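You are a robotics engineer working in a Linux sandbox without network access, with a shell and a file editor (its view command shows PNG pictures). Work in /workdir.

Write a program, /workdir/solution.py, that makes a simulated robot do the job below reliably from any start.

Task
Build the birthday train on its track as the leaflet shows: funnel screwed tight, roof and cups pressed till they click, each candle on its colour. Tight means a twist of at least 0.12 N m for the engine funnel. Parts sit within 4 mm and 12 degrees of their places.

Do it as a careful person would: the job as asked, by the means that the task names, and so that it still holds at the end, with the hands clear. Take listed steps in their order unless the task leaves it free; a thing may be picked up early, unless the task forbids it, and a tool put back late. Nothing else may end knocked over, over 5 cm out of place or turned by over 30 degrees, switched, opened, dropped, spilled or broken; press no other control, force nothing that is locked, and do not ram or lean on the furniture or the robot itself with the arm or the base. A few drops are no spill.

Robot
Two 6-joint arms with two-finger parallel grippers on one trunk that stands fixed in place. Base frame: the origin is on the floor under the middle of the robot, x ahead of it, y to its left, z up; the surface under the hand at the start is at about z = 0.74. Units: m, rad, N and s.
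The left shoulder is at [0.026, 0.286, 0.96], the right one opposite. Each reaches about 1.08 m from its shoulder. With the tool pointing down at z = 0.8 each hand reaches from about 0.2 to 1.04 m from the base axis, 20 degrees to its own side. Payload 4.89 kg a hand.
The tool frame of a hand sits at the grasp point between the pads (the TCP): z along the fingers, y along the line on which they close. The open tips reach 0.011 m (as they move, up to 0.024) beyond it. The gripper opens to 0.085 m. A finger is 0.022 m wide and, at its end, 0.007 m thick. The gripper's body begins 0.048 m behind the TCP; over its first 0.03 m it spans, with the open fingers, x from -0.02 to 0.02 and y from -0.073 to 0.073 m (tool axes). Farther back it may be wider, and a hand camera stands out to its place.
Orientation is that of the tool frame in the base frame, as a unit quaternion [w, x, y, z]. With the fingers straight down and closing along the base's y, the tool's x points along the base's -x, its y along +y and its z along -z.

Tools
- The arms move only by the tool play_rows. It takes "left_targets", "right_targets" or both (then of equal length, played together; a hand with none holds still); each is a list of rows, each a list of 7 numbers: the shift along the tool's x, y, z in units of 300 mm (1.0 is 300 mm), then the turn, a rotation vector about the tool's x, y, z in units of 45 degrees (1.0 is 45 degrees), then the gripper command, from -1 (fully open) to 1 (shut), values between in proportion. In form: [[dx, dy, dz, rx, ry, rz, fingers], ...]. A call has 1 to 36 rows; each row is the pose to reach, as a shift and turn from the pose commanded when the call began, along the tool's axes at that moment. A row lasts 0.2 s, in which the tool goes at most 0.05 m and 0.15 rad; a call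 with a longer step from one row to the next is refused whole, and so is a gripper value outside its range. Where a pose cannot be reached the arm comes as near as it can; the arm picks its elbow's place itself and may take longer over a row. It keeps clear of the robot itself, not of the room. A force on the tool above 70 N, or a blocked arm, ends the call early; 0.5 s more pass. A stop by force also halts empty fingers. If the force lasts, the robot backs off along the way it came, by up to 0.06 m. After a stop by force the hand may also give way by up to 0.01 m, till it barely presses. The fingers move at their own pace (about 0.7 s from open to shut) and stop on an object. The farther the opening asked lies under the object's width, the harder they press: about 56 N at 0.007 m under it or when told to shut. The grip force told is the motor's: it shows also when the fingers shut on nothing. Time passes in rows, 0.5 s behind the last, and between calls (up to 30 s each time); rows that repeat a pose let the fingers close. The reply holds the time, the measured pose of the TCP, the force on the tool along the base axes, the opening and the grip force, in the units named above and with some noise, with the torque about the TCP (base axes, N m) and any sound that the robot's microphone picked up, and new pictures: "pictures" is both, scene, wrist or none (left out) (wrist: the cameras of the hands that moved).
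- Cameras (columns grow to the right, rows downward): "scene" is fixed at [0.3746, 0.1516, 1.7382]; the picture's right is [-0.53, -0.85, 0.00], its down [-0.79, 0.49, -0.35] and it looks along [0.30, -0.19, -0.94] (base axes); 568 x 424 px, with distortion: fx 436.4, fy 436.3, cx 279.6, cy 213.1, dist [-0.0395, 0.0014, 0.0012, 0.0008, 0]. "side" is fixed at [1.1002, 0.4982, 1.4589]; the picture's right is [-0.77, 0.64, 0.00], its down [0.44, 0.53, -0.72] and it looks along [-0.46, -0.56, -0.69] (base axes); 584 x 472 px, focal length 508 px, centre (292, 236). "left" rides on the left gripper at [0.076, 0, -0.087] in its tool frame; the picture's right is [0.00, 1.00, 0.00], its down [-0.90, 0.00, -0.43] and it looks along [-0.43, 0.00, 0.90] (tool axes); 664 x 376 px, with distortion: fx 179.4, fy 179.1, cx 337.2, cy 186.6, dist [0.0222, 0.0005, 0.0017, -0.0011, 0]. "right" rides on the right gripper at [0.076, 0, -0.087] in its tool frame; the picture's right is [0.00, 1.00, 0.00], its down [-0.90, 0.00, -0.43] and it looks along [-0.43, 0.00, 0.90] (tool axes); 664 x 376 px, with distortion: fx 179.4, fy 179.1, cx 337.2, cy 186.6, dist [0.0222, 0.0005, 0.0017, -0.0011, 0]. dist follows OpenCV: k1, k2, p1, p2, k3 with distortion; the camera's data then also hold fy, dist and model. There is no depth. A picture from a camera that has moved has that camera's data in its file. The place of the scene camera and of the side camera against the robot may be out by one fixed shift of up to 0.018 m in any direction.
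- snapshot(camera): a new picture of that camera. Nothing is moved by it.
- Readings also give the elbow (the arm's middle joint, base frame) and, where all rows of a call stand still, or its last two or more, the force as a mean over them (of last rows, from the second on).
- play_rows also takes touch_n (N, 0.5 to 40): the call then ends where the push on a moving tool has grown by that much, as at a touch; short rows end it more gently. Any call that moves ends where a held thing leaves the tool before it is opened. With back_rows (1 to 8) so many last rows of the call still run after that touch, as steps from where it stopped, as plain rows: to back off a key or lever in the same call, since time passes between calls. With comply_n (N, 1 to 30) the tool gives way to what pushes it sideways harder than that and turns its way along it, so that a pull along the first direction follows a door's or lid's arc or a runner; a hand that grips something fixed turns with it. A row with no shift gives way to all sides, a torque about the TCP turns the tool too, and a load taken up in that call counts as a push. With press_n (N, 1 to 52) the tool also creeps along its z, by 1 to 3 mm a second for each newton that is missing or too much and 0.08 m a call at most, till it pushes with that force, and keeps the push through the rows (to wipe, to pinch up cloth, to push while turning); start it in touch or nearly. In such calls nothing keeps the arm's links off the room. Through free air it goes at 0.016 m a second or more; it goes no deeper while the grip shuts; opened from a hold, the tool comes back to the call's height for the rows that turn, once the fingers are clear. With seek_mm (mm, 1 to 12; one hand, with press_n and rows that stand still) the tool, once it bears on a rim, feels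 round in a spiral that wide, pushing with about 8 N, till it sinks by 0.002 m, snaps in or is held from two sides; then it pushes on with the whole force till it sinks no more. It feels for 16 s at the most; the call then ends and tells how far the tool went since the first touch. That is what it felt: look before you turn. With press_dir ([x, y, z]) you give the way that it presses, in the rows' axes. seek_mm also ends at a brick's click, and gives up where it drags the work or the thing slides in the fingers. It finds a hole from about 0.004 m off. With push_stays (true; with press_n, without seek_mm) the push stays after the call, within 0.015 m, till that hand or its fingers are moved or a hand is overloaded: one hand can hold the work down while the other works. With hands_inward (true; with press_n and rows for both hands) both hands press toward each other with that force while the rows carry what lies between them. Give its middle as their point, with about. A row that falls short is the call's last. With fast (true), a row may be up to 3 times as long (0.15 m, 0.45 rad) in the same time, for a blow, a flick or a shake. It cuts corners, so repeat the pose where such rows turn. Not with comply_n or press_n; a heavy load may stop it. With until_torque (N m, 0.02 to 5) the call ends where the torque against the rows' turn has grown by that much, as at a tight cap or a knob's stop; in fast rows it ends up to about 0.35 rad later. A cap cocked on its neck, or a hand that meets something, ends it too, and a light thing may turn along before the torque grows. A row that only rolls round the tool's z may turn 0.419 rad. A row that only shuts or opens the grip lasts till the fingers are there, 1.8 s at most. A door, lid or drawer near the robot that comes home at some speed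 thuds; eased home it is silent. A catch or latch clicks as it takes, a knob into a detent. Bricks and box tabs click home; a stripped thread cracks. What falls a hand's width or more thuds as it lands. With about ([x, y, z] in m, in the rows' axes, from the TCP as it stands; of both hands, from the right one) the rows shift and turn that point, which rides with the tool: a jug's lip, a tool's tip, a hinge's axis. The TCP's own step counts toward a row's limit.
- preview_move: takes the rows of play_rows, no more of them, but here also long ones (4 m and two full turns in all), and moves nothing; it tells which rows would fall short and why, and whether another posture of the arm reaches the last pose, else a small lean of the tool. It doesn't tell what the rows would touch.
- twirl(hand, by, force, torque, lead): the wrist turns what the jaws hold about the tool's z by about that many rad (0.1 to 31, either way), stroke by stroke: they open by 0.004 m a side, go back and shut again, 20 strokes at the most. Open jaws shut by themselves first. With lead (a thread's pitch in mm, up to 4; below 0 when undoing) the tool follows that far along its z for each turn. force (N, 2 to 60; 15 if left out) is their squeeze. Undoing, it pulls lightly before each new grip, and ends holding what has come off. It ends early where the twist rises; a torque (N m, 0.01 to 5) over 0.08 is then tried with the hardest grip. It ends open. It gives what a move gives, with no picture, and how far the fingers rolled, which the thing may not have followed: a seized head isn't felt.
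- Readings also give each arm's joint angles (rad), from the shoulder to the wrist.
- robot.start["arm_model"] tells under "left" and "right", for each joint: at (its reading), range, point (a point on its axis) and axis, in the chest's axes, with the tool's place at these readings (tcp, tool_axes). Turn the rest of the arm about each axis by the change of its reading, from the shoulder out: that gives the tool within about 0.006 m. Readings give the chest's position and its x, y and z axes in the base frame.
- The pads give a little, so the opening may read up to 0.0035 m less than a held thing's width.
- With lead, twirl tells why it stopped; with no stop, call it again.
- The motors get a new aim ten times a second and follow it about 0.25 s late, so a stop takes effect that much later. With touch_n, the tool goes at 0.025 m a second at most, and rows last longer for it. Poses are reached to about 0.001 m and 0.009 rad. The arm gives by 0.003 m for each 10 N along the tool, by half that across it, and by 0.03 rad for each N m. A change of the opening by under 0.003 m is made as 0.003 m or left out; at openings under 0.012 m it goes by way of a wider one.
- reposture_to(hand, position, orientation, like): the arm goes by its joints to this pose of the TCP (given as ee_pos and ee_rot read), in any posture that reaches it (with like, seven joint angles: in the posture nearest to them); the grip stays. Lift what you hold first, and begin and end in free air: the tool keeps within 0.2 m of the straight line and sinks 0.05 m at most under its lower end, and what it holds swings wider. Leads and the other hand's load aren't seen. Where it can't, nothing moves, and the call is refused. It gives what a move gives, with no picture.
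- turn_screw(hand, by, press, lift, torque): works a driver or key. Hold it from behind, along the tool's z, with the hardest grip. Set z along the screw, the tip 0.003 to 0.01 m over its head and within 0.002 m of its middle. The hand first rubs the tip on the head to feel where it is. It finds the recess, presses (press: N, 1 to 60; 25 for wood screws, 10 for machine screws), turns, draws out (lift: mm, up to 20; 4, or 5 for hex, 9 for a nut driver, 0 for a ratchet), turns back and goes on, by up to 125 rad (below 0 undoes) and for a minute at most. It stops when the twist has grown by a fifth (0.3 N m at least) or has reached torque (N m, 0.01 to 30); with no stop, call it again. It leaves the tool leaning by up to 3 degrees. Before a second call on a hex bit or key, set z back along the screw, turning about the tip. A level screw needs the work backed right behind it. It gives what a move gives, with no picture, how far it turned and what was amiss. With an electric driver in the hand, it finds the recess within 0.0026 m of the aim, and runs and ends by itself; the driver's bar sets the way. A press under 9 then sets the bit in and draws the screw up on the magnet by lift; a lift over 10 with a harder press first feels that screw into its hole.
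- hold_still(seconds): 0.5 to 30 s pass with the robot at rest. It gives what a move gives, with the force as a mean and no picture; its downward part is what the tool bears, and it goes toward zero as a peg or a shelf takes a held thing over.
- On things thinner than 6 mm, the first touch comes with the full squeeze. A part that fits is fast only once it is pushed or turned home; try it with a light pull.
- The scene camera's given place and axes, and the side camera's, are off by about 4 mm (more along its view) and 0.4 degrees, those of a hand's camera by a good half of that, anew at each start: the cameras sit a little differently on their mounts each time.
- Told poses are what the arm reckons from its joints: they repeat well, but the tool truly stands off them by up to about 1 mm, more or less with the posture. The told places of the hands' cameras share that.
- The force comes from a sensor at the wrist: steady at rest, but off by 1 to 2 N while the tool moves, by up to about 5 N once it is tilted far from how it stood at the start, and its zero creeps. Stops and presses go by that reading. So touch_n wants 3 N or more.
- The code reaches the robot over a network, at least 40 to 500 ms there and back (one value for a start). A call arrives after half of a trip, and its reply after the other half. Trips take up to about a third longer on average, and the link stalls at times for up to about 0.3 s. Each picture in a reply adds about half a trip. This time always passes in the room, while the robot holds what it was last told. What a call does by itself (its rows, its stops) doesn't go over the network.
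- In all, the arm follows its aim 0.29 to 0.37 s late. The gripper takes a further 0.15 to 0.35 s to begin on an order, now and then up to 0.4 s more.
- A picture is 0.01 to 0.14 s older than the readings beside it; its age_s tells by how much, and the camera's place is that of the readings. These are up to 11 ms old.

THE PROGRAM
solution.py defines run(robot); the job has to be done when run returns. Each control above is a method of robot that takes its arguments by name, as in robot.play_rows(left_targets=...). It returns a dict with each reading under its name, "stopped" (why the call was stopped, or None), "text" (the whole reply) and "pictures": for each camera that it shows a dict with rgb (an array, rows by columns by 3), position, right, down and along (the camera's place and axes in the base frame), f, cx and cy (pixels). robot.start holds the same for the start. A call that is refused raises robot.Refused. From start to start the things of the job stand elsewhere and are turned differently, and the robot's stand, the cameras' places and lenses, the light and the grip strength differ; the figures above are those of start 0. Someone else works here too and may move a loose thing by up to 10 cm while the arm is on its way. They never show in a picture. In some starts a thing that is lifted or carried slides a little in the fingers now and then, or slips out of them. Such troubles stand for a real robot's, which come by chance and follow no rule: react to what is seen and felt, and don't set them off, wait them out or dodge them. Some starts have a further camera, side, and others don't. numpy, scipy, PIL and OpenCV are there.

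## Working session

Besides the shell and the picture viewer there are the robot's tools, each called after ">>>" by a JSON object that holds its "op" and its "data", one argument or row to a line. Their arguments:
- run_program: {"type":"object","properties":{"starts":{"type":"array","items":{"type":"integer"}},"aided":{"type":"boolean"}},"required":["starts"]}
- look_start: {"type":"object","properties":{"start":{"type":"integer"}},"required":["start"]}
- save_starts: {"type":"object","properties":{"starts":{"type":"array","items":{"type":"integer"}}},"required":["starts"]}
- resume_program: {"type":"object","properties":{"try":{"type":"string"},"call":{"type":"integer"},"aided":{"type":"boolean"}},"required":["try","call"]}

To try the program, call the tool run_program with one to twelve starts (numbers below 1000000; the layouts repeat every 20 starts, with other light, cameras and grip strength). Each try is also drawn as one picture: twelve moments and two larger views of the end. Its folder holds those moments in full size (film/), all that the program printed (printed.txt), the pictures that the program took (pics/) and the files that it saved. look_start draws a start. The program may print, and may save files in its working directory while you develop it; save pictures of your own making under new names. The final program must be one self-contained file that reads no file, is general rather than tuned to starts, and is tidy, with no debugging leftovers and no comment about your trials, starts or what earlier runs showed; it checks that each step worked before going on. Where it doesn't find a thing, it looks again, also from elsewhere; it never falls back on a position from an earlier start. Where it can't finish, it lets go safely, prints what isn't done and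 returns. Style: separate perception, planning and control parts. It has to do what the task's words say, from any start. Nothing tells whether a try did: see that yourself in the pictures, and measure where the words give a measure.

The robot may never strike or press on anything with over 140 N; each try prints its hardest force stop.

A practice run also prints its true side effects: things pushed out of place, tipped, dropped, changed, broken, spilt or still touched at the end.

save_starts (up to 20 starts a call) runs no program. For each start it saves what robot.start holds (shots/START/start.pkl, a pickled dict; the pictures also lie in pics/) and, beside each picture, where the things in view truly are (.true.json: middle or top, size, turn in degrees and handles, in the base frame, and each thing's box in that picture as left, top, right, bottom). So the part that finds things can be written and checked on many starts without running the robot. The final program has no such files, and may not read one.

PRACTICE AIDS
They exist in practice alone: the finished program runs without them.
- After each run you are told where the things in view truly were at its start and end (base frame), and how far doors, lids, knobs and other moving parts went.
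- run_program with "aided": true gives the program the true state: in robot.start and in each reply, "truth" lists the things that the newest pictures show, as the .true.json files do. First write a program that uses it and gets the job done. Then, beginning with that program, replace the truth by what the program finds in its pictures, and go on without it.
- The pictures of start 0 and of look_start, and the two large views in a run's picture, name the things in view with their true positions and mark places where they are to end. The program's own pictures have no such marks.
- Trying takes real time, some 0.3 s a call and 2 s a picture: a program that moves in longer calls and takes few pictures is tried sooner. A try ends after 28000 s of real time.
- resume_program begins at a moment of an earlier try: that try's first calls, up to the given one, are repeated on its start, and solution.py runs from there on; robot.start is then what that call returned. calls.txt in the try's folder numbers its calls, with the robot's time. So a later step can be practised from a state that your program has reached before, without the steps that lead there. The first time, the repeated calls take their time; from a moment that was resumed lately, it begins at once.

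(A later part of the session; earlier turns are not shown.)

```bash
cd /workdir; cat src/c_vision.py src/d_fitting.py
```

```text
# =============================================================================
# Perception: pictures, colours and model fitting
# =============================================================================

# Hue (degrees) with its tolerance, then the ranges of saturation and of brightness;
# colours are taken relative to the grey table top.
COLOURS = {
    "red": (356, 10, 0.50, 1.00, 0.25, 1.70),
    "pink": (328, 12, 0.28, 0.70, 0.55, 1.90),
    "purple": (268, 14, 0.35, 0.85, 0.35, 1.60),
    "blue": (212, 10, 0.45, 1.00, 0.25, 1.50),
    "teal": (177, 10, 0.45, 1.00, 0.25, 1.40),
    "green": (132, 14, 0.40, 1.00, 0.25, 1.30),
    "yellow": (46, 5, 0.65, 1.00, 0.50, 1.90),
    "brass": (41, 11, 0.55, 1.00, 0.25, 1.80),
    "orange": (25, 5, 0.72, 1.00, 0.45, 1.90),
    "wood": (34, 6, 0.36, 0.72, 0.35, 1.70),
    "groove": (34, 7, 0.36, 0.80, 0.15, 1.30),
    "maple": (40, 7, 0.25, 0.62, 0.40, 1.70),
    "paper": (0, 180, 0.00, 0.18, 0.65, 2.20),
    "print": (0, 180, 0.33, 1.00, 0.10, 1.60),
    "cream": (50, 25, 0.08, 0.35, 0.60, 1.90),
    "white": (0, 180, 0.00, 0.22, 0.70, 2.20),
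    "steel": (0, 180, 0.00, 0.30, 0.40, 1.70),
    "black": (0, 180, 0.00, 0.30, 0.00, 0.50),
    "table": (0, 180, 0.00, 0.14, 0.55, 1.30),
    HOLE: (0, 180, 0.00, 1.00, 0.00, 0.50),
}
PALE = ("paper", "cream", "white", "steel", HOLE)
IN_SHADOW = np.array([1, 1, 1, 1.1, 0.35, 1])
TABLE_AREA = (0.25, -0.70), (1.20, 0.60)
EDGE_NOISE = 1.0


def to_hsv(rgb):
    hsv = cv2.cvtColor(np.ascontiguousarray(rgb, np.float32).reshape(-1, 1, 3), cv2.COLOR_RGB2HSV)
    return hsv.reshape(rgb.shape)


def likeness(hsv, limits):
    """How well colours fit rows of COLOURS, from 0 to 1."""
    hue, tolerance, s0, s1, v0, v1 = np.moveaxis(np.asarray(limits, np.float32), -1, 0)
    h, s, v = np.moveaxis(hsv, -1, 0)
    chroma = s * v
    miss = (np.maximum(np.abs(wrap(h - hue, 360)) - tolerance, 0) / (3 + 1 / (chroma + 0.05))) ** 2
    miss += (np.maximum(np.maximum(s0 - s, s - s1), 0) / (0.05 + 0.02 / (v + 0.05))) ** 2
    miss += (np.maximum(np.maximum(v0 - v, v - v1), 0) / 0.07) ** 2
    return np.exp(-miss / 2)


def limits_of(materials):
    names, index = np.unique(materials, return_inverse=True)
    return np.array([COLOURS[name or "table"] for name in names], np.float32)[index]


class View:
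    """A picture with its camera; `blockers` are (solid, pose) pairs that ride in front of it."""

    def __init__(self, picture, camera, blockers=()):
        self.camera, self.blockers = camera, list(blockers)
        self.focal = np.array([picture["f"], picture.get("fy", picture["f"])], float)
        self.middle = np.array([picture["cx"], picture["cy"]], float)
        self.dist = np.array(picture.get("dist", np.zeros(5)), float)
        rgb = np.asarray(picture["rgb"], np.float32)
        self.size = np.array(rgb.shape[1::-1])
        self.rgb = rgb / self.table_colour(rgb)
        self.maps = {}

    def table_colour(self, rgb):
        """The commonest light grey among the pixels that look at the table top."""
        pixels = np.mgrid[0:self.size[0]:6, 0:self.size[1]:6].reshape(2, -1).T
        colours = cv2.blur(rgb, (5, 5))[pixels[:, 1], pixels[:, 0]]
        rays = self.rays(pixels)
        spots = self.on_level(pixels, TABLE_Z)
        grey = (np.ptp(colours, axis=1) < 0.25 * colours.max(1)) & (colours.max(1) > 60)
        on_table = grey & (rays[:, 2] < -0.6) & (np.abs(spots[:, :2] - (0.7, 0)) < 0.5).all(1)
        return np.median(colours[on_table if on_table.sum() > 50 else grey | ~grey.any()], axis=0)

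    def project(self, points):
        local = apply(inverse(self.camera), points)
        xy = np.clip(local[..., :2] / np.maximum(local[..., 2:], 1e-4), -3, 3)
        x, y = xy[..., 0], xy[..., 1]
        k1, k2, p1, p2, k3 = self.dist
        r2 = x * x + y * y
        radial = 1 + r2 * (k1 + r2 * (k2 + r2 * k3))
        bent = np.stack([x * radial + 2 * p1 * x * y + p2 * (r2 + 2 * x * x),
                         y * radial + p1 * (r2 + 2 * y * y) + 2 * p2 * x * y], -1)
        return bent * self.focal + self.middle

    def rays(self, pixels):
        flat = (np.asarray(pixels, float).reshape(-1, 1, 2) - self.middle) / self.focal
        xy = cv2.undistortPoints(flat, np.eye(3), self.dist).reshape(-1, 2)
        return unit(np.column_stack([xy, np.ones(len(xy))])) @ self.camera[:3, :3].T

    def on_level(self, pixels, z):
        rays = self.rays(pixels)
        return self.camera[:3, 3] + rays * ((z - self.camera[2, 3]) / np.minimum(rays[:, 2:], -1e-3))

    def contains(self, pixels, margin=3):
        return ((pixels > margin) & (pixels < self.size - 1 - margin)).all(-1)

    def sample(self, image, pixels):
        grid = pixels.reshape(len(pixels), -1, 2).astype(np.float32)
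        values = cv2.remap(image, grid, None, cv2.INTER_LINEAR, borderMode=cv2.BORDER_REPLICATE)
        return values.reshape(pixels.shape[:-1] + image.shape[2:])

    def colour_map(self, material):
        if "hsv" not in self.maps:
            self.maps["hsv"] = to_hsv(cv2.GaussianBlur(self.rgb, (0, 0), 0.7))
        if material not in self.maps:
            self.maps[material] = likeness(self.maps["hsv"], COLOURS[material]).astype(np.float32)
        return self.maps[material]

    def cast(self, solid, T, rays):
        return solid.cast(apply(inverse(T), self.camera[:3, 3]), rays @ T[:3, :3])

    def first_hit(self, things, rays):
        """Distance and material of the nearest of several (solid, pose) pairs along each ray."""
        depth, material = np.full(len(rays), np.inf), np.full(len(rays), "", "U8")
        for solid, T in things:
            d, m, _ = self.cast(solid, T, rays)
            material = np.where(d < depth, m, material)
            depth = np.minimum(depth, d)
        return depth, material


@dataclass
class Edges:
    """Points on the edges of a solid that a view should show, with the materials on both sides."""
    points: np.ndarray
    across: np.ndarray
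    sides: np.ndarray


def visible_edges(view, solid, T, others=(), focus=None, most=300, clear=1.8):
    eye = apply(inverse(T), view.camera[:3, 3])
    facing = [((eye - solid.starts) * n).sum(1) > 0 for n in (solid.left, solid.right)]
    index = np.flatnonzero((facing[0] != facing[1]) | (solid.sharp & (facing[0] | solid.edge_of_hole)))
    a, b = solid.starts[index], solid.ends[index]
    length = np.linalg.norm(view.project(apply(T, a)) - view.project(apply(T, b)), axis=1)
    length = np.minimum(length, 60 + np.minimum(length, 600) / 4)
    marks = np.arange(0.5, length.sum(), max(1.5, length.sum() / (3 * most)))
    ends = np.cumsum(length)
    k = np.searchsorted(ends, marks)
    share = 1 - (ends[k] - marks) / length[k]
    points = a[k] + share[:, None] * (b - a)[k]
    pixels = view.project(apply(T, points))
    along = unit(view.project(apply(T, points + 0.1 * MM * unit(b - a)[k])) - pixels)
    across = along[:, ::-1] * (1, -1)
    wanted = focus is None or np.linalg.norm(apply(T, points) - focus, axis=1) < 0.11
    keep = np.flatnonzero(view.contains(pixels, 6) & wanted & ((apply(T, points) - view.camera[:3, 3]) @ view.camera[:3, 2] > 0.05))
    if not len(keep):
        return Edges(points[keep], across[keep], np.zeros((0, 2), "U8"))
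    steps = np.array([-clear, -0.3, 0.3, clear])
    rays = view.rays(pixels[keep, None] + steps[:, None] * across[keep, None])
    depth, material, normal = view.cast(solid, T, rays)
    other_depth, other_material = view.first_hit(list(others) + view.blockers, rays)
    distance = np.linalg.norm(points[keep] - eye, axis=1)[:, None]
    hidden = (other_depth.reshape(-1, 4) < distance - 1.5 * MM).any(1)
    behind = other_depth < depth - 1.5 * MM
    material = np.where(behind, other_material, material).reshape(-1, 4)
    normal = np.where(behind[:, None], 0, normal).reshape(-1, 4, 3)
    in_front = (depth.reshape(-1, 4)[:, 1:3] > 0.99 * distance).any(1)
    agree = (normal[:, :-1] * normal[:, 1:]).sum(2)
    crease = (agree[:, 1] < 0.85) & (agree[:, [0, 2]] > 0.9).all(1) & (material[:, 1] != HOLE)
    clean = (material[:, 0] == material[:, 1]) & (material[:, 2] == material[:, 3])
    good = in_front & ~hidden & clean & ((material[:, 1] != material[:, 2]) | crease)
    keep = keep[good]
    return Edges(points[keep], across[keep], material[good, 1:3])


def find_edges(view, edges, T, span):
    """Where the picture shows each edge point, searched across it, and the weight of that find."""
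    pixels = view.project(apply(T, edges.points))
    steps = np.arange(-span - 2, span + 2.01, 0.5)
    line = pixels[:, None] + steps[:, None] * edges.across[:, None]
    along = edges.across[:, None, ::-1] * (0.8, -0.8)
    profile = sum(view.sample(view.rgb, line + k * along) for k in (-1, 0, 1)) / 3
    profile = cv2.GaussianBlur(profile, (5, 1), 1.0)
    contrast = np.linalg.norm(profile[:, 5:-3] - profile[:, 3:-5], axis=2)
    hsv = to_hsv(profile)
    beside = hsv[:, :-8], hsv[:, 8:]
    limits = [limits_of(edges.sides[:, k])[:, None] * IN_SHADOW for k in (0, 1)]
    score = contrast * np.exp(-(steps[4:-4] / span) ** 2)
    for k in (0, 1):
        fits = likeness(beside[k], limits[k])
        unknown = (edges.sides[:, k] == "")[:, None]
        score *= 0.02 + np.where(unknown, np.maximum(fits, 1 - likeness(beside[k], limits[1 - k])), fits)
        shaded = np.isin(edges.sides[:, k], (HOLE, "groove"))[:, None]
        score *= ~shaded | (beside[k][..., 2] < beside[1 - k][..., 2])
    peak = (contrast[:, 1:-1] >= contrast[:, :-2]) & (contrast[:, 1:-1] > contrast[:, 2:])
    score = score[:, 1:-1] * peak
    best = score.argmax(1)
    rows = np.arange(len(best))
    before, top, after = (contrast[rows, best + k] for k in range(3))
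    offset = steps[5:-5][best] + 0.25 * np.clip((after - before) / (2 * top - before - after + 1e-9), -1, 1)
    strength = score[rows, best] * np.exp((offset / span) ** 2)
    weight = strength ** 2 / (strength ** 2 + 0.1 ** 2)
    weight *= np.where(edges.sides[:, 0] == edges.sides[:, 1], 0.4, 1.0)
    return pixels + offset[:, None] * edges.across, weight


def edge_equations(view, edges, T, about, span):
    """How far the found edges lie off the model's, with the rates for the thing and for the camera."""
    found, weight = find_edges(view, edges, T, span)
    points = apply(T, edges.points)
    pixels = view.project(points[:, None] + np.vstack([np.zeros(3), 0.01 * MM * np.eye(3)]))
    miss = ((found - pixels[:, 0]) * edges.across).sum(1)
    rate = ((pixels[:, 1:] - pixels[:, :1]) * edges.across[:, None]).sum(2) / (0.01 * MM)
    by_thing = np.hstack([rate, np.cross(points - about, rate)])
    by_camera = -np.hstack([rate, np.cross(points - view.camera[:3, 3], rate)]) @ np.kron(np.eye(2), view.camera[:3, :3])
    return miss, weight / (1 + (4 * miss / span) ** 2) ** 2, by_thing, by_camera


@dataclass
class Body:
    """Solids that move as one, each with its pose in the body, and how well the pose is known."""
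    members: list
    pose: np.ndarray
    spread: np.ndarray
    axes: np.ndarray = field(default_factory=lambda: np.eye(3))
    focus: np.ndarray = None
    confirmed: int = 0
    expected: int = 0

    @property
    def match(self):
        """The share of its outline that the views confirm."""
        return self.confirmed / (self.expected + 5)

    @property
    def is_refuted(self):
        """Whether the views speak against it; what they hardly show is not refuted."""
        return self.confirmed < 0.4 * (self.expected - 25)

    def placed(self):
        return [(solid, self.pose @ T) for solid, T in self.members]


def spread(shift_mm, height_mm, tilt_deg, yaw_deg):
    return np.array([shift_mm * MM] * 2 + [height_mm * MM] + [tilt_deg * DEG] * 2 + [yaw_deg * DEG])


def fit_bodies(views, bodies, others, spans=(6, 4, 3, 2.5), camera_spread=None):
    """Move the bodies until their edges meet those in the views; may also find the camera's error."""
    priors = [np.kron(np.eye(2), b.axes) @ np.diag(b.spread ** -2.0) @ np.kron(np.eye(2), b.axes.T) for b in bodies]
    priors.append(np.diag((np.full(6, 1e-9) if camera_spread is None else camera_spread) ** -2.0))
    prior, state = block_diag(*priors), np.zeros(6 * len(priors))
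    first_poses, first_cameras = [b.pose for b in bodies], [v.camera for v in views]
    pivots = [apply(b.pose, b.members[0][0].centre) if b.focus is None else b.focus for b in bodies]
    for span in spans:
        sightings = list(body_edges(views, bodies, others))
        for _ in range(2):
            normal, slope = prior.copy(), -prior @ state
            hits = np.zeros((len(bodies), 2))
            for b, v, T, edges in sightings:
                miss, weight, by_thing, by_camera = edge_equations(views[v], edges, bodies[b].pose @ T, pivots[b], span)
                index = np.r_[6 * b:6 * b + 6, -6:0]
                rates = np.hstack([by_thing, by_camera])
                normal[np.ix_(index, index)] += rates.T @ (rates * weight[:, None]) / EDGE_NOISE ** 2
                slope[index] += rates.T @ (weight * miss) / EDGE_NOISE ** 2
                outline = edges.sides[:, 0] != edges.sides[:, 1]
                tolerance = np.maximum(0.9, 0.6 * MM * np.linalg.norm(by_thing[:, :3], axis=1))
                hits[b] += (outline & (weight > 0.03) & (np.abs(miss) < tolerance)).sum(), outline.sum()
            state = state + np.linalg.solve(normal, slope)
            for b, body in enumerate(bodies):
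                body.pose = nudged(first_poses[b], state[6 * b:6 * b + 6], pivots[b])
                body.confirmed, body.expected = hits[b]
            error = pose(state[-6:-3], turn(state[-3:]))
            for view, camera in zip(views, first_cameras):
                view.camera = camera @ error
    return error


def best_fit(views, guesses, others):
    """Fit several guesses at one body, each by itself; returns the one that matches best."""
    for body in guesses:
        fit_bodies(views, [body], others)
    return max(guesses, key=lambda body: body.match)


def body_edges(views, bodies, others):
    placed = [member for body in bodies for member in body.placed()]
    count = itertools.count()
    for b, body in enumerate(bodies):
        for solid, T in body.members:
            k = next(count)
            for v, view in enumerate(views):
                edges = visible_edges(view, solid, body.pose @ T, placed[:k] + placed[k + 1:] + list(others), body.focus)
                if len(edges.points) > 3:
                    yield b, v, T, edges


class Pattern:
    """Points that a view shows of a solid, and points just round it, to be scored at nearby poses.

    With `alone`, points count only where no other thing could account for the colour.
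    """

    def __init__(self, view, solid, T, others=(), cells=26, alone=False):
        self.view, self.pose, self.centre = view, T, apply(T, solid.centre)
        self.groups, self.visible, self.area = [], 0.0, 0.0
        corners = view.project(apply(T, solid.vertices))
        low, high = corners.min(0), corners.max(0)
        if (high < 0).any() or (low > view.size).any() or (high - low > 2 * view.size.max()).any():
            return
        step = max(np.sqrt(np.prod(high - low)) / cells, 0.9)
        rim = max(2, round(2.5 / step))
        grid = np.stack(np.meshgrid(*(np.arange(a - rim * step, b + (rim + 1) * step, step) for a, b in zip(low, high))), -1)
        pixels = grid.reshape(-1, 2)
        rays = view.rays(pixels)
        depth, material, _ = view.cast(solid, T, rays)
        inside = np.isfinite(depth)
        if not inside.any():
            return
        other_depth, other_material = view.first_hit(list(others) + view.blockers, rays)
        shown = inside & view.contains(pixels) & (np.isinf(other_depth) if alone else other_depth > depth - 2 * MM)
        self.visible, self.area = shown.sum() / inside.sum(), shown.sum() * step ** 2
        gap, nearest = distance_transform_edt(~inside.reshape(grid.shape[:2]), return_indices=True)
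        nearest, gap = np.ravel_multi_index(nearest, grid.shape[:2]).ravel(), gap.ravel()
        plain = np.isinf(other_depth) if alone else (other_material != material[nearest]) & (other_depth > depth[nearest])
        around = (gap > 1.2 / step) & (gap <= rim) & plain & view.contains(pixels) & shown[nearest]
        points = view.camera[:3, 3] + rays * depth[nearest, None]
        for name in np.unique(material[shown]):
            self.groups.append((name, points[shown & (material == name)],
                                points[around & (material[nearest] == name) & (name not in PALE)]))

    def scores(self, moves):
        """The score, up to 1, after each of some (shift, turn) moves."""
        total, weights, spill, around = np.zeros(len(moves)), 1e-9, np.zeros(len(moves)), 5
        turns = Rotation.from_rotvec(moves[:, 3:]).as_matrix()
        for name, inner, outer in self.groups:
            points = (np.vstack([inner, outer]) - self.centre) @ turns.transpose(0, 2, 1) + self.centre + moves[:, None, :3]
            fits = self.view.sample(self.view.colour_map(name), self.view.project(points))
            weight = len(inner) ** 0.5 * (0.4 if name in PALE else 1)
            total, weights = total + weight * fits[:, :len(inner)].mean(1), weights + weight
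            spill, around = spill + fits[:, len(inner):].sum(1), around + len(outer)
        return total / weights - 0.7 * spill / around

    def score(self):
        return self.scores(np.zeros((1, 6)))[0]

    def climb(self, steps, rounds):
        """The best (score, view, pose) found by trying all sums of the given steps, ever finer."""
        trials = np.array(list(itertools.product((0, -1, 1), repeat=len(steps)))) @ steps
        move, best = np.zeros(6), 0.0
        for _ in range(rounds):
            scores = self.scores(move + trials)
            k = scores.argmax()
            move, best = move + trials[k], scores[k]
            if k == 0:
                trials = trials / 2
        return best, self.view, nudged(self.pose, move, self.centre)


def sliding_steps(shift, angle):
    return np.array([[shift, 0, 0, 0, 0, 0], [0, shift, 0, 0, 0, 0], [0, 0, 0, 0, 0, angle]])


def best_match(solid, guesses, others):
    """The best (score, view, pose) of a solid on the table, from rough (view, pose) guesses."""
    steps = sliding_steps(min(solid.radius / 4, 0.02), 8 * DEG)
    found = [(0.0, view, T) for view, T in guesses]
    for keep, rounds, scale, cells in ((len(found), 3, 1, 18), (10, 8, 0.6, 26), (4, 8, 0.25, 34)):
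        free = (Pattern(view, solid, T, others, cells, alone=True) for _, view, T in found
                if rounds == 3 or not touches(solid, raised(T, 1 * MM), others, -5 * MM))
        found = [p.climb(scale * steps, rounds) for p in itertools.islice(free, keep) if p.visible > 0.5]
        found.sort(key=lambda match: -match[0])
    return found[0] if found else (0.0, None, None)


def blobs(view, kind, others):
    """Spots on the table where an unexplained patch of a kind's colour is about as large as it."""
    mask = (view.colour_map(kind.colour) > 0.45).astype(np.uint8)
    mask = cv2.morphologyEx(mask, cv2.MORPH_CLOSE, np.ones((3, 3), np.uint8))
    rows, columns = np.nonzero(mask[::2, ::2])
    if not len(rows):
        return []
    pixels = 2 * np.column_stack([columns, rows])
    level = TABLE_Z + (kind.solid.high - kind.solid.low).min() / 2
    free = on_table(view.on_level(pixels, level))
    if free.any():
        free[free] = np.isinf(view.first_hit(list(others) + view.blockers, view.rays(pixels[free]))[0])
    mask = np.zeros_like(mask[::2, ::2])
    mask[rows[free], columns[free]] = 1
    _, _, stats, centres = cv2.connectedComponentsWithStats(mask)
    spots = []
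    for area, centre in zip(4 * stats[1:, cv2.CC_STAT_AREA], 2 * centres[1:]):
        spot = view.on_level(centre[None], level)[0]
        sight = spot - view.camera[:3, 3]
        scale = view.focal[0] / (sight @ view.camera[:3, 2])
        if 0.08 < area / (np.median(kind.solid.high - kind.solid.low) * 2 * kind.solid.radius * scale ** 2) < 3:
            spots.append(spot)
    return spots


def on_table(points):
    return ((points[..., :2] > TABLE_AREA[0]) & (points[..., :2] < TABLE_AREA[1])).all(-1)


def poses_at(kind, rest, spot):
    """A kind in one of its resting poses with its middle over a spot, at all headings."""
    turns = kind.turns if abs(rest[2, 2]) > 0.99 else 1
    for yaw in np.arange(0, 360 / turns, 22.5) * DEG:
        T = pose((0, 0, TABLE_Z), turn_z(yaw)) @ rest
        yield shifted(T, (spot - apply(T, kind.solid.centre)) * (1, 1, 0))
```

```bash
cd /workdir; cat src/e_world.py src/g_control.py
```

```text
# =============================================================================
# Perception: the things on the table
# =============================================================================

FOUND, PRESENT, MATCHED = 0.58, 0.42, 0.42
ON_TABLE, IN_HOLE, ANYHOW = spread(5, 0.6, 0.4, 6), spread(3, 0.6, 0.3, 4), spread(6, 6, 12, 12)
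STEADY_GRIP = np.array([0.4 * MM, 0.3 * MM, 0.4 * MM, 0.4 * DEG, 0.5 * DEG, 0.4 * DEG])
SLIPPED_GRIP = np.array([0.4 * MM, 0.3 * MM, 3 * MM, 1 * DEG, 8 * DEG, 0.5 * DEG])


class Thing:
    """One thing; its pose is kept relative to its `base`, which is a thing, a hand or None."""

    def __init__(self, name, kind):
        self.name, self.kind, self.solid = name, kind, kind.solid
        self.base, self.local = None, None
        self.firm = self.built = False

    @property
    def pose(self):
        return self.local if self.base is None else self.base.pose @ self.local

    @property
    def known(self):
        return self.local is not None and (self.base is None or self.base.known)

    @property
    def middle(self):
        return apply(self.pose, self.solid.centre)

    def put(self, T, base=None):
        self.base, self.local = base, T if base is None else inverse(base.pose) @ T

    def forget(self):
        self.base = self.local = None


class World:
    """All things of the kit, and where they are believed to be."""

    def __init__(self):
        self.track, self.leaflet = Thing("track", TRACK), Thing("leaflet", LEAFLET)
        self.chassis, self.boiler, self.cab = Thing("chassis", CHASSIS), Thing("boiler", BOILER), Thing("cab", CAB)
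        self.roof, self.funnel = Thing("roof", ROOF), Thing("funnel", FUNNEL)
        self.wagons = {colour: Thing(f"{colour} wagon", kind) for colour, kind in WAGONS.items()}
        self.candles = {colour: Thing(f"{colour} candle", kind) for colour, kind in CANDLES.items()}
        self.cups = [Thing(f"cup {k + 1}", CUP) for k in range(4)]
        self.figures = {"orange": Thing("sun", SUN), "green": Thing("number", NUMBER)}
        self.racks = {Thing("candle rack", CANDLE_RACK): (list(self.candles.values()), CANDLE_HOLES),
                      Thing("figure rack", FIGURE_RACK): (list(self.figures.values()), FIGURE_HOLES)}
        self.things = [self.track, self.leaflet, *self.racks, self.chassis, *self.wagons.values(), self.boiler,
                       self.cab, self.roof, *self.figures.values(), *self.candles.values(), *self.cups, self.funnel]

    def solids(self, *without):
        return [(t.solid, t.pose) for t in self.things if t.known and t not in without]

    def missing(self):
        return [t for t in self.things if not t.known]

    def firm_group(self, thing):
        """The lowest thing that this one is firmly joined to, and all that is firm on that."""
        while thing.firm:
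            thing = thing.base
        group = [thing]
        for member in group:
            group += [t for t in self.things if t.firm and t.base is member]
        return group

    def find_missing(self, views, fallen=False):
        """Search the views for all unknown things, large ones first."""
        for thing in self.things:
            if thing is self.leaflet:
                if self.track.known and not thing.known:
                    self.find_leaflet(views)
            elif thing.local is None:
                self.find_in_rack(thing, views) or self.find_on_table(thing, views, fallen)

    def find_on_table(self, thing, views, fallen):
        kind, others = thing.kind, self.solids(thing)
        rests = kind.rests if fallen else kind.rests[:1]
        guesses = [(view, T) for view in views for spot in blobs(view, kind, others)
                   for rest in rests for T in poses_at(kind, rest, spot)]
        score, _, T = best_match(thing.solid, guesses, others)
        if score > (PRESENT if thing in self.racks else FOUND):
            thing.put(T)
        return thing.known

    def find_in_rack(self, thing, views):
        for rack, (contents, holes) in self.racks.items():
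            if thing in contents and rack.known:
                poses = [rack.pose @ pose(np.array(hole) * MM, turn_z(yaw)) for hole in holes for yaw in (0, np.pi)]
                patterns = [Pattern(view, thing.solid, T, self.solids(thing)) for view in views for T in poses]
                climbs = [(p.climb(sliding_steps(3 * MM, 0)[:2], 4)[0], p.pose) for p in patterns if p.visible > 0.4]
                score, T = max(climbs, key=lambda pair: pair[0], default=(0.0, None))
                if score > FOUND:
                    thing.put(T, rack)
                    return True
        return False

    def find_leaflet(self, views):
        """The leaflet stands somewhere behind the track and faces it."""
        guesses = [self.track.pose @ pose((x * MM, y * MM, 0), turn_z(yaw * DEG))
                   for x in range(-160, 161, 40) for y in (80, 130, 180) for yaw in (-10, 0, 10)]
        view = max(views, key=lambda v: Pattern(v, LEAFLET_PRINTS, guesses[len(guesses) // 2]).area)
        score, _, T = best_match(LEAFLET_PRINTS, [(view, T) for T in guesses], self.solids())
        if score > FOUND:
            self.leaflet.put(T)

    def read_leaflet(self, view):
        """The wagons' and the figures' colours from front to rear, or None if they are not clear."""
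        T = Pattern(view, LEAFLET_PRINTS, self.leaflet.pose).climb(sliding_steps(6 * MM, 2 * DEG), 12)[2]
        body = Body([(LEAFLET_PRINTS, np.eye(4))], T, spread(8, 1, 0.3, 3))
        fit_bodies([view], [body], self.solids(self.leaflet), spans=(9, 6, 4))
        window = np.mgrid[-8:9:2, -4:5:2].reshape(2, -1).T
        orders = []
        for colours, spots in ((self.wagons, LEAFLET_WAGONS), (self.figures, LEAFLET_FIGURES)):
            pixels = view.project(apply(body.pose, np.array([on_leaflet(window + spot) for spot in spots]) * MM))
            share = {colour: view.sample(view.colour_map(colour), pixels).mean(1) for colour in colours}
            ranked = sorted((sum(share[c][k] for k, c in enumerate(order)), order)
                            for order in itertools.permutations(colours))
            if ranked[-1][0] - ranked[-2][0] < 0.15:
                return None
            orders.append(ranked[-1][1])
        self.leaflet.put(body.pose)
        return orders

    def refresh(self, view):
        """Forget the loose things that a view shows to be gone, and search it for them."""
        gone = []
        for thing in self.things:
            if thing.known and thing.base is None and thing is not self.leaflet:
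                pattern = Pattern(view, thing.solid, thing.pose, self.solids(thing), 18)
                if pattern.visible > 0.6 and pattern.area > 120:
                    if pattern.climb(sliding_steps(3 * MM, 4 * DEG), 3)[0] < PRESENT:
                        gone.append((thing, thing.pose))
        for thing, old_pose in gone:
            thing.forget()
            if not self.find_on_table(thing, [view], False):
                thing.put(old_pose)

    def measure(self, things, views, uncertainty, focus=None):
        """Fit things, each with what is firm on it, to the views; tells whether all of them matched."""
        groups = [self.firm_group(thing) for thing in things]
        bodies = [Body([(t.solid, inverse(g[0].pose) @ t.pose) for t in g], g[0].pose, uncertainty,
                       focus=focus if g[0] is self.track else None) for g in groups]
        fit_bodies(views, bodies, self.solids(*itertools.chain(*groups)))
        if bodies[0].match < MATCHED or any(body.is_refuted for body in bodies):
            return False
        for group, body in zip(groups, bodies):
            group[0].put(body.pose, group[0].base)
        return True

    def measure_loose(self, thing, views):
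        """Measure a thing that is only roughly known; it may lean, or face the other way."""
        if thing.base in self.racks:
            self.measure_loose(thing.base, views)
        others = self.solids(thing)
        steps = sliding_steps(2 * MM, 3 * DEG) if thing.base else sliding_steps(4 * MM, 6 * DEG)
        guesses = [thing.pose] + [thing.pose @ pose(rotation=turn_z(np.pi))] * (thing.kind.turns == 1)
        guesses = [Pattern(views[-1], thing.solid, T, others).climb(steps, 8)[2] for T in guesses]
        for uncertainty in (IN_HOLE if thing.base else ON_TABLE, ANYHOW):
            body = best_fit(views, [Body([(thing.solid, np.eye(4))], T, uncertainty) for T in guesses], others)
            if body.match > MATCHED:
                thing.put(body.pose, thing.base)
                return True
        return False

    def measure_held(self, part, view, pivot):
        """Measure how a part sits between the pads; it may have slid down, or swung about their `pivot`."""
        hand, others = part.base, self.solids(part)
        view.blockers = view.blockers[:1]
        y = hand.pose[:3, 1]
        z = unit(UP - y * y[2])
        axes, arm = np.column_stack([np.cross(y, z), y, z]), part.middle - pivot
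        steps = np.array([[*(2 * MM * z), 0, 0, 0], [*np.cross(4 * DEG * y, arm), *(4 * DEG * y)]])
        guess = Pattern(view, part.solid, part.pose, others).climb(steps, 12)[2]
        steady = Body([(part.solid, np.eye(4))], part.pose, STEADY_GRIP, axes, pivot)
        slipped = Body(steady.members, guess, SLIPPED_GRIP, axes, pivot)
        body = best_fit([view], [steady, slipped], others)
        if steady.match > body.match - 0.1 or body.match < MATCHED:
            body = steady
        log("inhand", hand, part, [steady, slipped], body, view, self)
        if not body.is_refuted:
            part.put(body.pose, hand)
        return not body.is_refuted

    def misfit(self, part, goal, view):
        """How far (m) and at what angle a part is seen off a goal pose; infinite if it is not seen there."""
        body = Body([(part.solid, np.eye(4))], part.pose, spread(2, 1.5, 3, 5))
        fit_bodies([view], [body], self.solids(part), (9, 6, 4, 2.5))
        log("placed", part, body, goal, view, self)
        if body.is_refuted:
            return np.inf, np.inf
        spin = rotvec_of(inverse(goal) @ body.pose) * (1, 1, part.kind.turns != ROUND)
        return np.linalg.norm(apply(body.pose, part.solid.centre) - apply(goal, part.solid.centre)), np.linalg.norm(spin)


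# =============================================================================
# Control: one hand
# =============================================================================

def tool_of(reading, side):
    w, x, y, z = reading[f"{side}_ee_rot"]
    return pose(reading[f"{side}_ee_pos"], Rotation.from_quat([x, y, z, w]).as_matrix())


def camera_of(picture):
    u, _, vt = np.linalg.svd(np.column_stack([picture["right"], picture["down"], picture["along"]]))
    return pose(picture["position"], u @ vt)


class Link:
    """The connection to the robot, its newest readings, and the count of the clicks heard."""

    def __init__(self, robot):
        self.robot, self.reading, self.clicks = robot, robot.start, 0

    def call(self, name, **arguments):
        try:
            self.reading = getattr(self.robot, name)(**arguments)
        except self.robot.Refused as refusal:
            raise Setback(f"the robot refused {name}: {refusal}") from refusal
        self.clicks += bool(re.search("heard.*(snap|click)", self.reading["text"]))
        return self.reading


class Hand:
    """One arm with its gripper and camera."""
    known = True

    def __init__(self, link, side):
        start = link.reading
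        self.link, self.side = link, side
        self.arm = Arm(start["arm_model"][side], pose(start["chest position"], np.array(start["chest axes"]).T))
        self.mount = inverse(self.pose) @ camera_of(start["pictures"][side])
        self.told_mount = self.mount[:3, :3]
        self.home = self.arm.tool_pose((0.42, np.copysign(0.52, self.arm.base[1]), TABLE_Z + 0.33))
        self.asked_gap, self.load = FULL_GAP, None

    @property
    def pose(self):
        return tool_of(self.link.reading, self.side)

    @property
    def gap(self):
        return self.link.reading[f"{self.side}_finger_gap"]

    @property
    def force(self):
        return np.array(self.link.reading[f"{self.side}_force"])

    @property
    def shape(self):
        return hand_shape(round(max(self.gap, self.asked_gap) / MM))

    def is_above(self, T):
        return is_within(self.pose, raised(T, self.pose[2, 3] - T[2, 3]), 0.025, 12 * DEG)

    def play(self, poses, **options):
        """Go through tool poses in one call; tells why it stopped early, if it did."""
        steps = inverse(self.pose) @ np.array(poses)
        fingers = float(np.clip(1 - 2 * self.asked_gap / FULL_GAP, -1, 1))
        rows = [[*(T[:3, 3] / 0.3).tolist(), *(rotvec_of(T) / (45 * DEG)).tolist(), fingers] for T in steps]
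        return self.link.call("play_rows", **{f"{self.side}_targets": rows}, **options)["stopped"]

    def follow(self, corners, look=False):
        """Go from corner to corner through free air; may end with a picture, which it returns."""
        fast = self.load is None
        rows, last = [], self.pose
        for corner in corners:
            across = np.linalg.norm((corner - last)[:2, 3]) > 0.03 or not is_within(last, corner, np.inf, 0.3)
            limits = (0.09, 0.3) if fast and across else (0.045, 0.135)
            if not is_within(last, corner, 0.2 * MM, 0.1 * DEG):
                rows += thinned([last] + self.arm.between(last, corner, 6 * MM), *limits)
                rows += rows[-1:]
                last = corner
        rows += [rows[-1] if rows else last] * (look or not rows)
        while rows:
            count = next((k for k, T in enumerate(rows) if k == 36 or not is_within(self.pose, T, np.inf, 2.6)), len(rows))
            chunk, rows = rows[:count], rows[count:]
            stopped = self.play(chunk, fast=fast, pictures="wrist" if look and not rows else "none")
            if stopped:
                raise Setback(f"the {self.side} hand was stopped: {stopped}")
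        return self.view() if look else None

    def move(self, goal):
        """A short move, corrected until the hand stands at the goal."""
        for _ in range(2):
            log("move", self, goal)
            if not is_within(self.pose, goal, 0.4 * MM, 0.3 * DEG):
                self.follow([goal])

    def feel(self, goal, step, force):
        """Move straight until the goal or a touch; tells whether something was touched."""
        rows = line(self.pose, goal, step)
        return any(self.play(rows[k:k + 36], touch_n=force) for k in range(0, len(rows), 36))

    def press(self, force, direction=-UP, **options):
        """Push with a force for a moment."""
        self.play([self.pose] * 5, press_n=force, press_dir=(unit(direction) @ self.pose[:3, :3]).tolist(), **options)

    def set_gap(self, gap):
        if abs(gap - self.asked_gap) > 0.5 * MM:
            self.asked_gap = gap
            self.play([self.pose])

    def view(self):
        picture = self.link.reading["pictures"][self.side]
        tool = pose(self.pose[:3, 3], camera_of(picture)[:3, :3] @ self.told_mount.T)
        view = View(picture, tool @ self.mount, [(finger_shapes(round(self.gap / MM)), tool)])
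        if self.load:
            view.blockers.append((self.load.solid, self.load.pose))
        return view

    def facing(self, target, direction, roll, distance, angle=10 * DEG):
        """The tool pose from which the camera sees a point, `angle` off the tool's axis toward the fingers."""
        T = self.arm.tool_pose(target - 0.1 * direction, direction, roll)
        sight = self.mount[:3, 3] + distance * np.array([-np.sin(angle), 0, np.cos(angle)])
        return self.arm.tool_pose(target - T[:3, :3] @ sight, direction, self.arm.slack_and_roll(T)[1])


def is_within(A, B, distance, angle):
    return np.linalg.norm((A - B)[:3, 3]) <= distance and (A[:3, :3] * B[:3, :3]).sum() >= 1 + 2 * np.cos(angle)


def thinned(path, distance, angle):
    """The fewest poses of a dense path (its start left out) whose steps keep within limits."""
    kept = [path[0]]
    for T, following in zip(path[1:], path[2:]):
        if not is_within(kept[-1], following, distance, angle):
            kept.append(T)
    return kept[1:] + path[-1:]


def line(A, B, step):
    """Poses from A (left out) straight to B."""
    shift, spin = (B - A)[:3, 3], rotvec_of(inverse(A) @ B)
    count = 1 + int(max(np.linalg.norm(shift) / step, np.linalg.norm(spin) / 0.13))
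    return [pose(A[:3, 3] + s * shift, A[:3, :3] @ turn(s * spin)) for s in np.linspace(0, 1, count + 1)[1:]]
```

```bash
cd /workdir; cat src/f_planning.py
```

```text
# =============================================================================
# Planning: reach, routes and grasps
# =============================================================================

FULL_GAP = 0.085
MAX_ROLL = 2.9
MAX_TILT = 62 * DEG
LINK_RADIUS = 0.065


class Setback(Exception):
    """Something did not go as it should; the step can be tried again."""


class Arm:
    """The reach of a six-joint arm. A tool pose is also given by position, direction and roll."""

    def __init__(self, model, chest):
        points, axes = apply(chest, model["point"]), np.array(model["axis"]) @ chest[:3, :3].T
        self.base = points[0]
        self.span = sum(np.linalg.norm(np.cross(points[b] - points[a], axes[1])) for a, b in ((1, 3), (3, 4)))
        self.offset = (points[6] - points[0]) @ axes[1]
        self.link = abs((points[6] - points[4]) @ axes[5])
        self.hand_length = abs((apply(chest, model["tcp"]) - points[5]) @ axes[6])

    def wrist(self, position, direction):
        """The reach that is left, the direction of the wrist's link, and the wrist's two first joints."""
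        centre = position - self.hand_length * direction
        x, y, z = centre - self.base
        radial = np.sqrt(max(x * x + y * y - self.offset ** 2, 1e-6))
        pan = np.arctan2(y, x) - np.arctan2(self.offset, radial)
        out, across = np.array([np.cos(pan), np.sin(pan), 0]), np.array([-np.sin(pan), np.cos(pan), 0])
        link = unit((direction @ out) * UP - direction[2] * out)
        joint = centre - self.link * link
        slack = self.span - np.hypot(radial - self.link * link @ out, z - self.link * link[2])
        return slack, link, np.array([joint, joint - self.offset * across])

    def slack_and_roll(self, T):
        slack, link, _ = self.wrist(T[:3, 3], T[:3, 2])
        return slack, np.arctan2(-link @ T[:3, 1], -link @ T[:3, 0])

    def tool_pose(self, position, direction=-UP, roll=0.0):
        """The pose, drawn in toward the shoulder as far as it takes to reach it."""
        position = np.array(position, float)
        for _ in range(4):
            slack, link, _ = self.wrist(position, direction)
            if slack > 3 * MM:
                break
            position += unit((self.base - position) * (1, 1, 0)) * (6 * MM - slack)
        x = turn(-roll * direction) @ -link
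        return pose(position, np.column_stack([x, np.cross(direction, x), direction]))

    def within_reach(self, T):
        return self.tool_pose(T[:3, 3], T[:3, 2], self.slack_and_roll(T)[1])

    def between(self, A, B, step):
        """Poses from A (left out) to B that do not cross the stop of the last joint."""
        rolls = [self.slack_and_roll(T)[1] for T in (A, B)]
        swing = abs(rolls[1] - rolls[0]) + angle_between(A[:3, 2], B[:3, 2])
        count = 1 + int(max(np.linalg.norm(B[:3, 3] - A[:3, 3]), swing / 7) / step)
        poses = []
        for share in np.linspace(0, 1, count + 1)[1:]:
            mix = A + share * (B - A)
            poses.append(self.tool_pose(mix[:3, 3], unit(mix[:3, 2]), rolls[0] + share * (rolls[1] - rolls[0])))
        return poses

    def is_clear(self, T, gap, obstacles, margin, load=None, floor=1.5 * MM):
        """Whether the arm reaches a pose, with hand, wrist and load away from everything."""
        slack, _, joints = self.wrist(T[:3, 3], T[:3, 2])
        if slack < 2 * MM or joints[:, 2].min() < TABLE_Z + 0.1 + LINK_RADIUS:
            return False
        if any(solid.is_near(apply(inverse(P), joints), LINK_RADIUS) for solid, P in obstacles if solid.radius > 0.15):
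            return False
        moving = [(hand_shape(round(gap / MM)), T)] + ([(load.solid, T @ load.local)] if load else [])
        return not any(lowest(solid, P) < TABLE_Z + floor or touches(solid, P, obstacles, margin) for solid, P in moving)

    def route(self, start, goal, gap, obstacles, load=None):
        """The corners of the lowest clear way up, across and down. An empty hand stays above any loose thing."""
        far = np.linalg.norm((goal - start)[:2, 3]) > 0.12
        floor = 0.085 if far and not load else 0.012
        levels = min(start[2, 3], goal[2, 3]) + np.array([0, 0.02, 0.04, 0.06, 0.09, 0.12, 0.16, 0.22, 0.3])
        for margin, back, level in itertools.product((14 * MM, 4 * MM), (0, 0.15), levels):
            A, B = (raised(T, max(level - T[2, 3], 0)) for T in (start, goal))
            corners = [A] + [shifted(T, (-back, 0, 0)) for T in (A, B) if back] + [B]
            across = (T for a, b in zip(corners, corners[1:]) for T in self.between(a, b, 0.02))
            upright = self.between(start, A, 0.02)[:-1] + self.between(B, goal, 0.02)
            if (all(self.is_clear(T, gap, obstacles, margin, load, floor) for T in across)
                    and all(self.is_clear(T, gap, obstacles, 0, load, 0) for T in upright)):
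                return corners + [goal]
        raise Setback("there is no clear way for the hand")


@dataclass
class Grasp:
    """The tool's pose in a part's frame."""
    grip: Grip
    tool: np.ndarray

    @property
    def width(self):
        return self.grip.width * MM

    @property
    def pivot(self):
        """The middle of the pads' contact, in the tool frame."""
        return apply(inverse(self.tool), np.array(self.grip.point) * MM)


def grasps_of(kind):
    for grip in kind.grips:
        k = "xyz".index(grip.axis)
        axis = np.eye(3)[k]
        for angle, side in itertools.product(np.arange(0, 360, 10) * DEG, (1, -1)):
            z = turn(axis * angle) @ np.eye(3)[(k + 1) % 3]
            position = np.array(grip.point) * MM + z * (grip.depth * MM - tip_of(grip.width * MM))
            yield Grasp(grip, pose(position, np.column_stack([np.cross(side * axis, z), side * axis, z])))


def clear_height(solid, T, obstacles):
    """How far a part has to rise to be free of what it sits in."""
    return next((h for h in np.arange(2, 100, 2) * MM if not touches(solid, raised(T, h), obstacles, 0.1 * MM)), 0.1)


@dataclass
class Hold:
    """One way to hold a part where it is or will be: `part` is its pose, turned within its symmetry."""
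    cost: float
    part: np.ndarray
    tool: np.ndarray
    lift: float
    opening: float = 0.0


class Station:
    """A pose of a part, and the ways in which the hands can hold it there."""

    def __init__(self, part, T, obstacles, plays, max_tilt=MAX_TILT):
        self.part, self.pose, self.obstacles, self.plays, self.max_tilt = part, T, obstacles, plays, max_tilt
        self.lift = clear_height(part.solid, T, obstacles) + 14 * MM
        self.options, self.checked = {}, {}

    def holds(self, hand, grasp):
        """The holds within reach, cheapest first."""
        key = hand, id(grasp)
        if key not in self.options:
            holds = []
            for T in self.pose @ np.array(self.part.kind.symmetries):
                tool = T @ grasp.tool
                tilt = np.arccos(np.clip(-tool[2, 2], -1, 1))
                if tilt > self.max_tilt or abs(tool[2, 1]) > 0.2:
                    continue
                slack, roll = hand.arm.slack_and_roll(raised(tool, self.lift))
                if slack > 4 * MM and abs(roll) < MAX_ROLL:
                    cost = (tilt / (20 * DEG)) ** 2 + 2 * max(-tool[2, 0], 0) + 0.05 * roll ** 2
                    cost += 20 * max(0.04 - slack, 0) - slack - 0.5 * hand.is_above(tool)
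                    holds.append(Hold(cost, T, tool, self.lift))
            self.options[key] = sorted(holds, key=lambda hold: hold.cost)
        return self.options[key]

    def clear_hold(self, hand, grasp):
        """The cheapest hold with room for the open fingers, or None."""
        key = hand, id(grasp)
        if key not in self.checked:
            tries = [(hold.cost + penalty, hold, grasp.width + 2 * play, margin)
                     for hold in self.holds(hand, grasp) for play, margin, penalty in self.plays]
            self.checked[key] = next((Hold(cost, hold.part, hold.tool, hold.lift, gap)
                                      for cost, hold, gap, margin in sorted(tries, key=lambda t: t[0])
                                      if self.has_room(hand.arm, hold, grasp.width, gap, margin)), None)
        return self.checked[key]

    def has_room(self, arm, hold, width, gap, margin):
        return (all(arm.is_clear(raised(hold.tool, h), g, self.obstacles, margin)
                    for h, g in ((0, gap), (0, width), (0.02, gap), (self.lift, gap)))
                and not touches(hand_shape(round(gap / MM)), hold.tool, [(self.part.solid, hold.part)], 1 * MM))


@dataclass
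class Step:
    """A part goes to a `seat` on a base or the table; a vehicle's eye goes over the pin of the one `ahead`."""
    part: Thing
    base: Thing
    seat: np.ndarray
    finish: str = "rest"
    ahead: Thing = None

    @property
    def references(self):
        return [thing for thing in (self.base, self.ahead) if thing]

    def goal(self):
        seat = self.seat.copy()
        if self.ahead:
            pin = apply(inverse(self.base.pose) @ self.ahead.pose, (self.ahead.kind.coupling, 0, 0))
            coupled = pin[0] + self.part.kind.coupling
            seat[:2, 3] = np.clip(seat[0, 3], coupled - 0.25 * MM, coupled + 0.25 * MM), 0.6 * pin[1]
        return self.base.pose @ seat if self.base else seat


def at(*point_mm):
    return pose(np.array(point_mm) * MM)


def steps_of(world, wagon_colours, figure_colours):
    """The steps of the leaflet, in its order."""
    track, chassis = world.track, world.chassis
    wagons = [world.wagons[colour] for colour in wagon_colours]
    steps = [Step(chassis, track, at(62, 0, 11)),
             Step(world.cab, chassis, at(32, 0, 22), "slide"),
             Step(world.boiler, chassis, at(-22, 0, 22), "slide"),
             Step(world.funnel, chassis, at(-22, 0, 52.3), "screw"),
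             Step(world.roof, chassis, at(32, 0, 62), "click")]
    steps += [Step(wagon, track, at(164 + 80 * k, 0, 11), ahead=ahead)
              for k, (wagon, ahead) in enumerate(zip(wagons, [chassis] + wagons))]
    steps += [Step(cup, wagon, at(0, 0, 17.2), "click") for cup, wagon in zip(world.cups, wagons)]
    steps += [Step(world.candles[colour], cup, at(0, 0, 3)) for colour, cup in zip(wagon_colours, world.cups)]
    figures = [Step(world.figures[colour], track, at(*slot)) for colour, slot in zip(figure_colours, TRACK_SLOTS)]
    return steps + figures[::-1]


@dataclass
class Transfer:
    """One hand takes a part and carries out a step with it."""
    cost: float
    step: Step
    hand: object
    grasp: Grasp
    pick: Hold
    place: Hold


class Planner:
    """Chooses hand and grasp, with a stopover where no one grasp serves at both ends."""

    # The play of the open fingers, the margin to other things, and what such a tight fit costs.
    TAKING = (9 * MM, 6 * MM, 0.0), (5 * MM, 3 * MM, 0.7), (3 * MM, 1 * MM, 2.5)
    LEAVING = (4 * MM, 1.2 * MM, 0.0), (2.5 * MM, 0.8 * MM, 1.0)

    def __init__(self, world, hands):
        self.world, self.hands = world, hands
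        self.grasps = functools.lru_cache(None)(lambda kind: list(grasps_of(kind)))

    def station(self, step, plays):
        max_tilt = 2 * DEG if step.finish == "screw" else MAX_TILT
        return Station(step.part, step.goal(), self.world.solids(step.part), plays, max_tilt)

    def direct(self, source, target, step):
        pairs = []
        for hand, grasp in itertools.product(self.hands, self.grasps(step.part.kind)):
            if source.holds(hand, grasp) and target.holds(hand, grasp):
                bound = source.holds(hand, grasp)[0].cost + target.holds(hand, grasp)[0].cost + grasp.grip.penalty
                pairs.append((bound, hand, grasp))
        best = None
        for bound, hand, grasp in sorted(pairs, key=lambda pair: pair[0]):
            if best and bound >= best.cost:
                break
            place = target.clear_hold(hand, grasp)
            pick = place and source.clear_hold(hand, grasp)
            if pick and (not best or pick.cost + place.cost + grasp.grip.penalty < best.cost):
                best = Transfer(pick.cost + place.cost + grasp.grip.penalty, step, hand, grasp, pick, place)
        return best

    def pressing(self, part):
        """A hand, and the pose in which its shut fingertips touch the top of a part."""
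        top, others = apply(part.pose, (0, 0, part.solid.high[2])), self.world.solids(part)
        for tilt, hand in itertools.product((0, 10, 20), sorted(self.hands, key=lambda h: np.linalg.norm(h.pose[:3, 3] - top))):
            direction = -UP + np.tan(tilt * DEG) * unit((top - hand.arm.base) * (1, 1, 0))
            for roll in (hand.arm.slack_and_roll(hand.pose)[1], 0, 0.8, -0.8, 1.6, -1.6):
                T = hand.arm.tool_pose(top - tip_of(0) * unit(direction), unit(direction), roll)
                if (np.linalg.norm(apply(T, (0, 0, tip_of(0))) - top) < 1 * MM
                        and all(hand.arm.is_clear(raised(T, h), 0, others, 1 * MM) for h in (0, 15 * MM))):
                    return hand, T
        raise Setback(f"the {part.name} cannot be pressed")

    def free_spot(self, part, near):
        """A roomy place on the table near a point."""
        spots = np.array(list(itertools.product(np.arange(0.4, 0.8, 0.02), np.arange(-0.4, 0.41, 0.02), [TABLE_Z + 0.01])))
        room = np.min([solid.distance(apply(inverse(T), spots)) for solid, T in self.world.solids(part)], axis=0)
        rank = np.linalg.norm(spots[:, :2] - near, axis=1) + 8 * np.maximum(part.solid.radius + 0.045 - room, 0)
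        return spots[rank.argmin()]

    def stopovers(self, part):
        """Steps that only put a part down, each with what that costs."""
        world, kind = self.world, part.kind
        if part in world.figures.values():
            for slot in TRACK_SLOTS:
                step = Step(part, world.track, at(*slot))
                if all(np.linalg.norm((f.pose - step.goal())[:3, 3]) > 0.02 for f in world.figures.values() if f.known):
                    yield 2, step
        for y in (0, np.clip(part.middle[1], -0.2, 0.2)):
            spot = self.free_spot(part, (0.58, y))
            for rest in kind.rests if part.pose[2, 2] < 0.9 else kind.rests[:1]:
                tall = highest(part.solid, rest) > 0.069
                for T in list(poses_at(kind, rest, spot))[::2]:
                    yield 10 if tall else 3, Step(part, None, T)

    def plan(self, step):
        """The next transfer that brings a step nearer."""
        part = step.part
        source = Station(part, part.pose, self.world.solids(part), self.TAKING)
        target = self.station(step, self.LEAVING)
        best = self.direct(source, target, step)
        if best and best.cost < 6:
            return best
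        for extra, stopover in self.stopovers(part):
            if best and extra > best.cost:
                continue
            station = self.station(stopover, self.TAKING)
            first = self.direct(source, station, stopover)
            second = first and self.direct(station, target, step)
            if second and (not best or first.cost + second.cost + extra < best.cost):
                best = first
                best.cost += second.cost + extra
        if not best:
            raise Setback(f"no grasp brings the {part.name} to its place")
        return best
```

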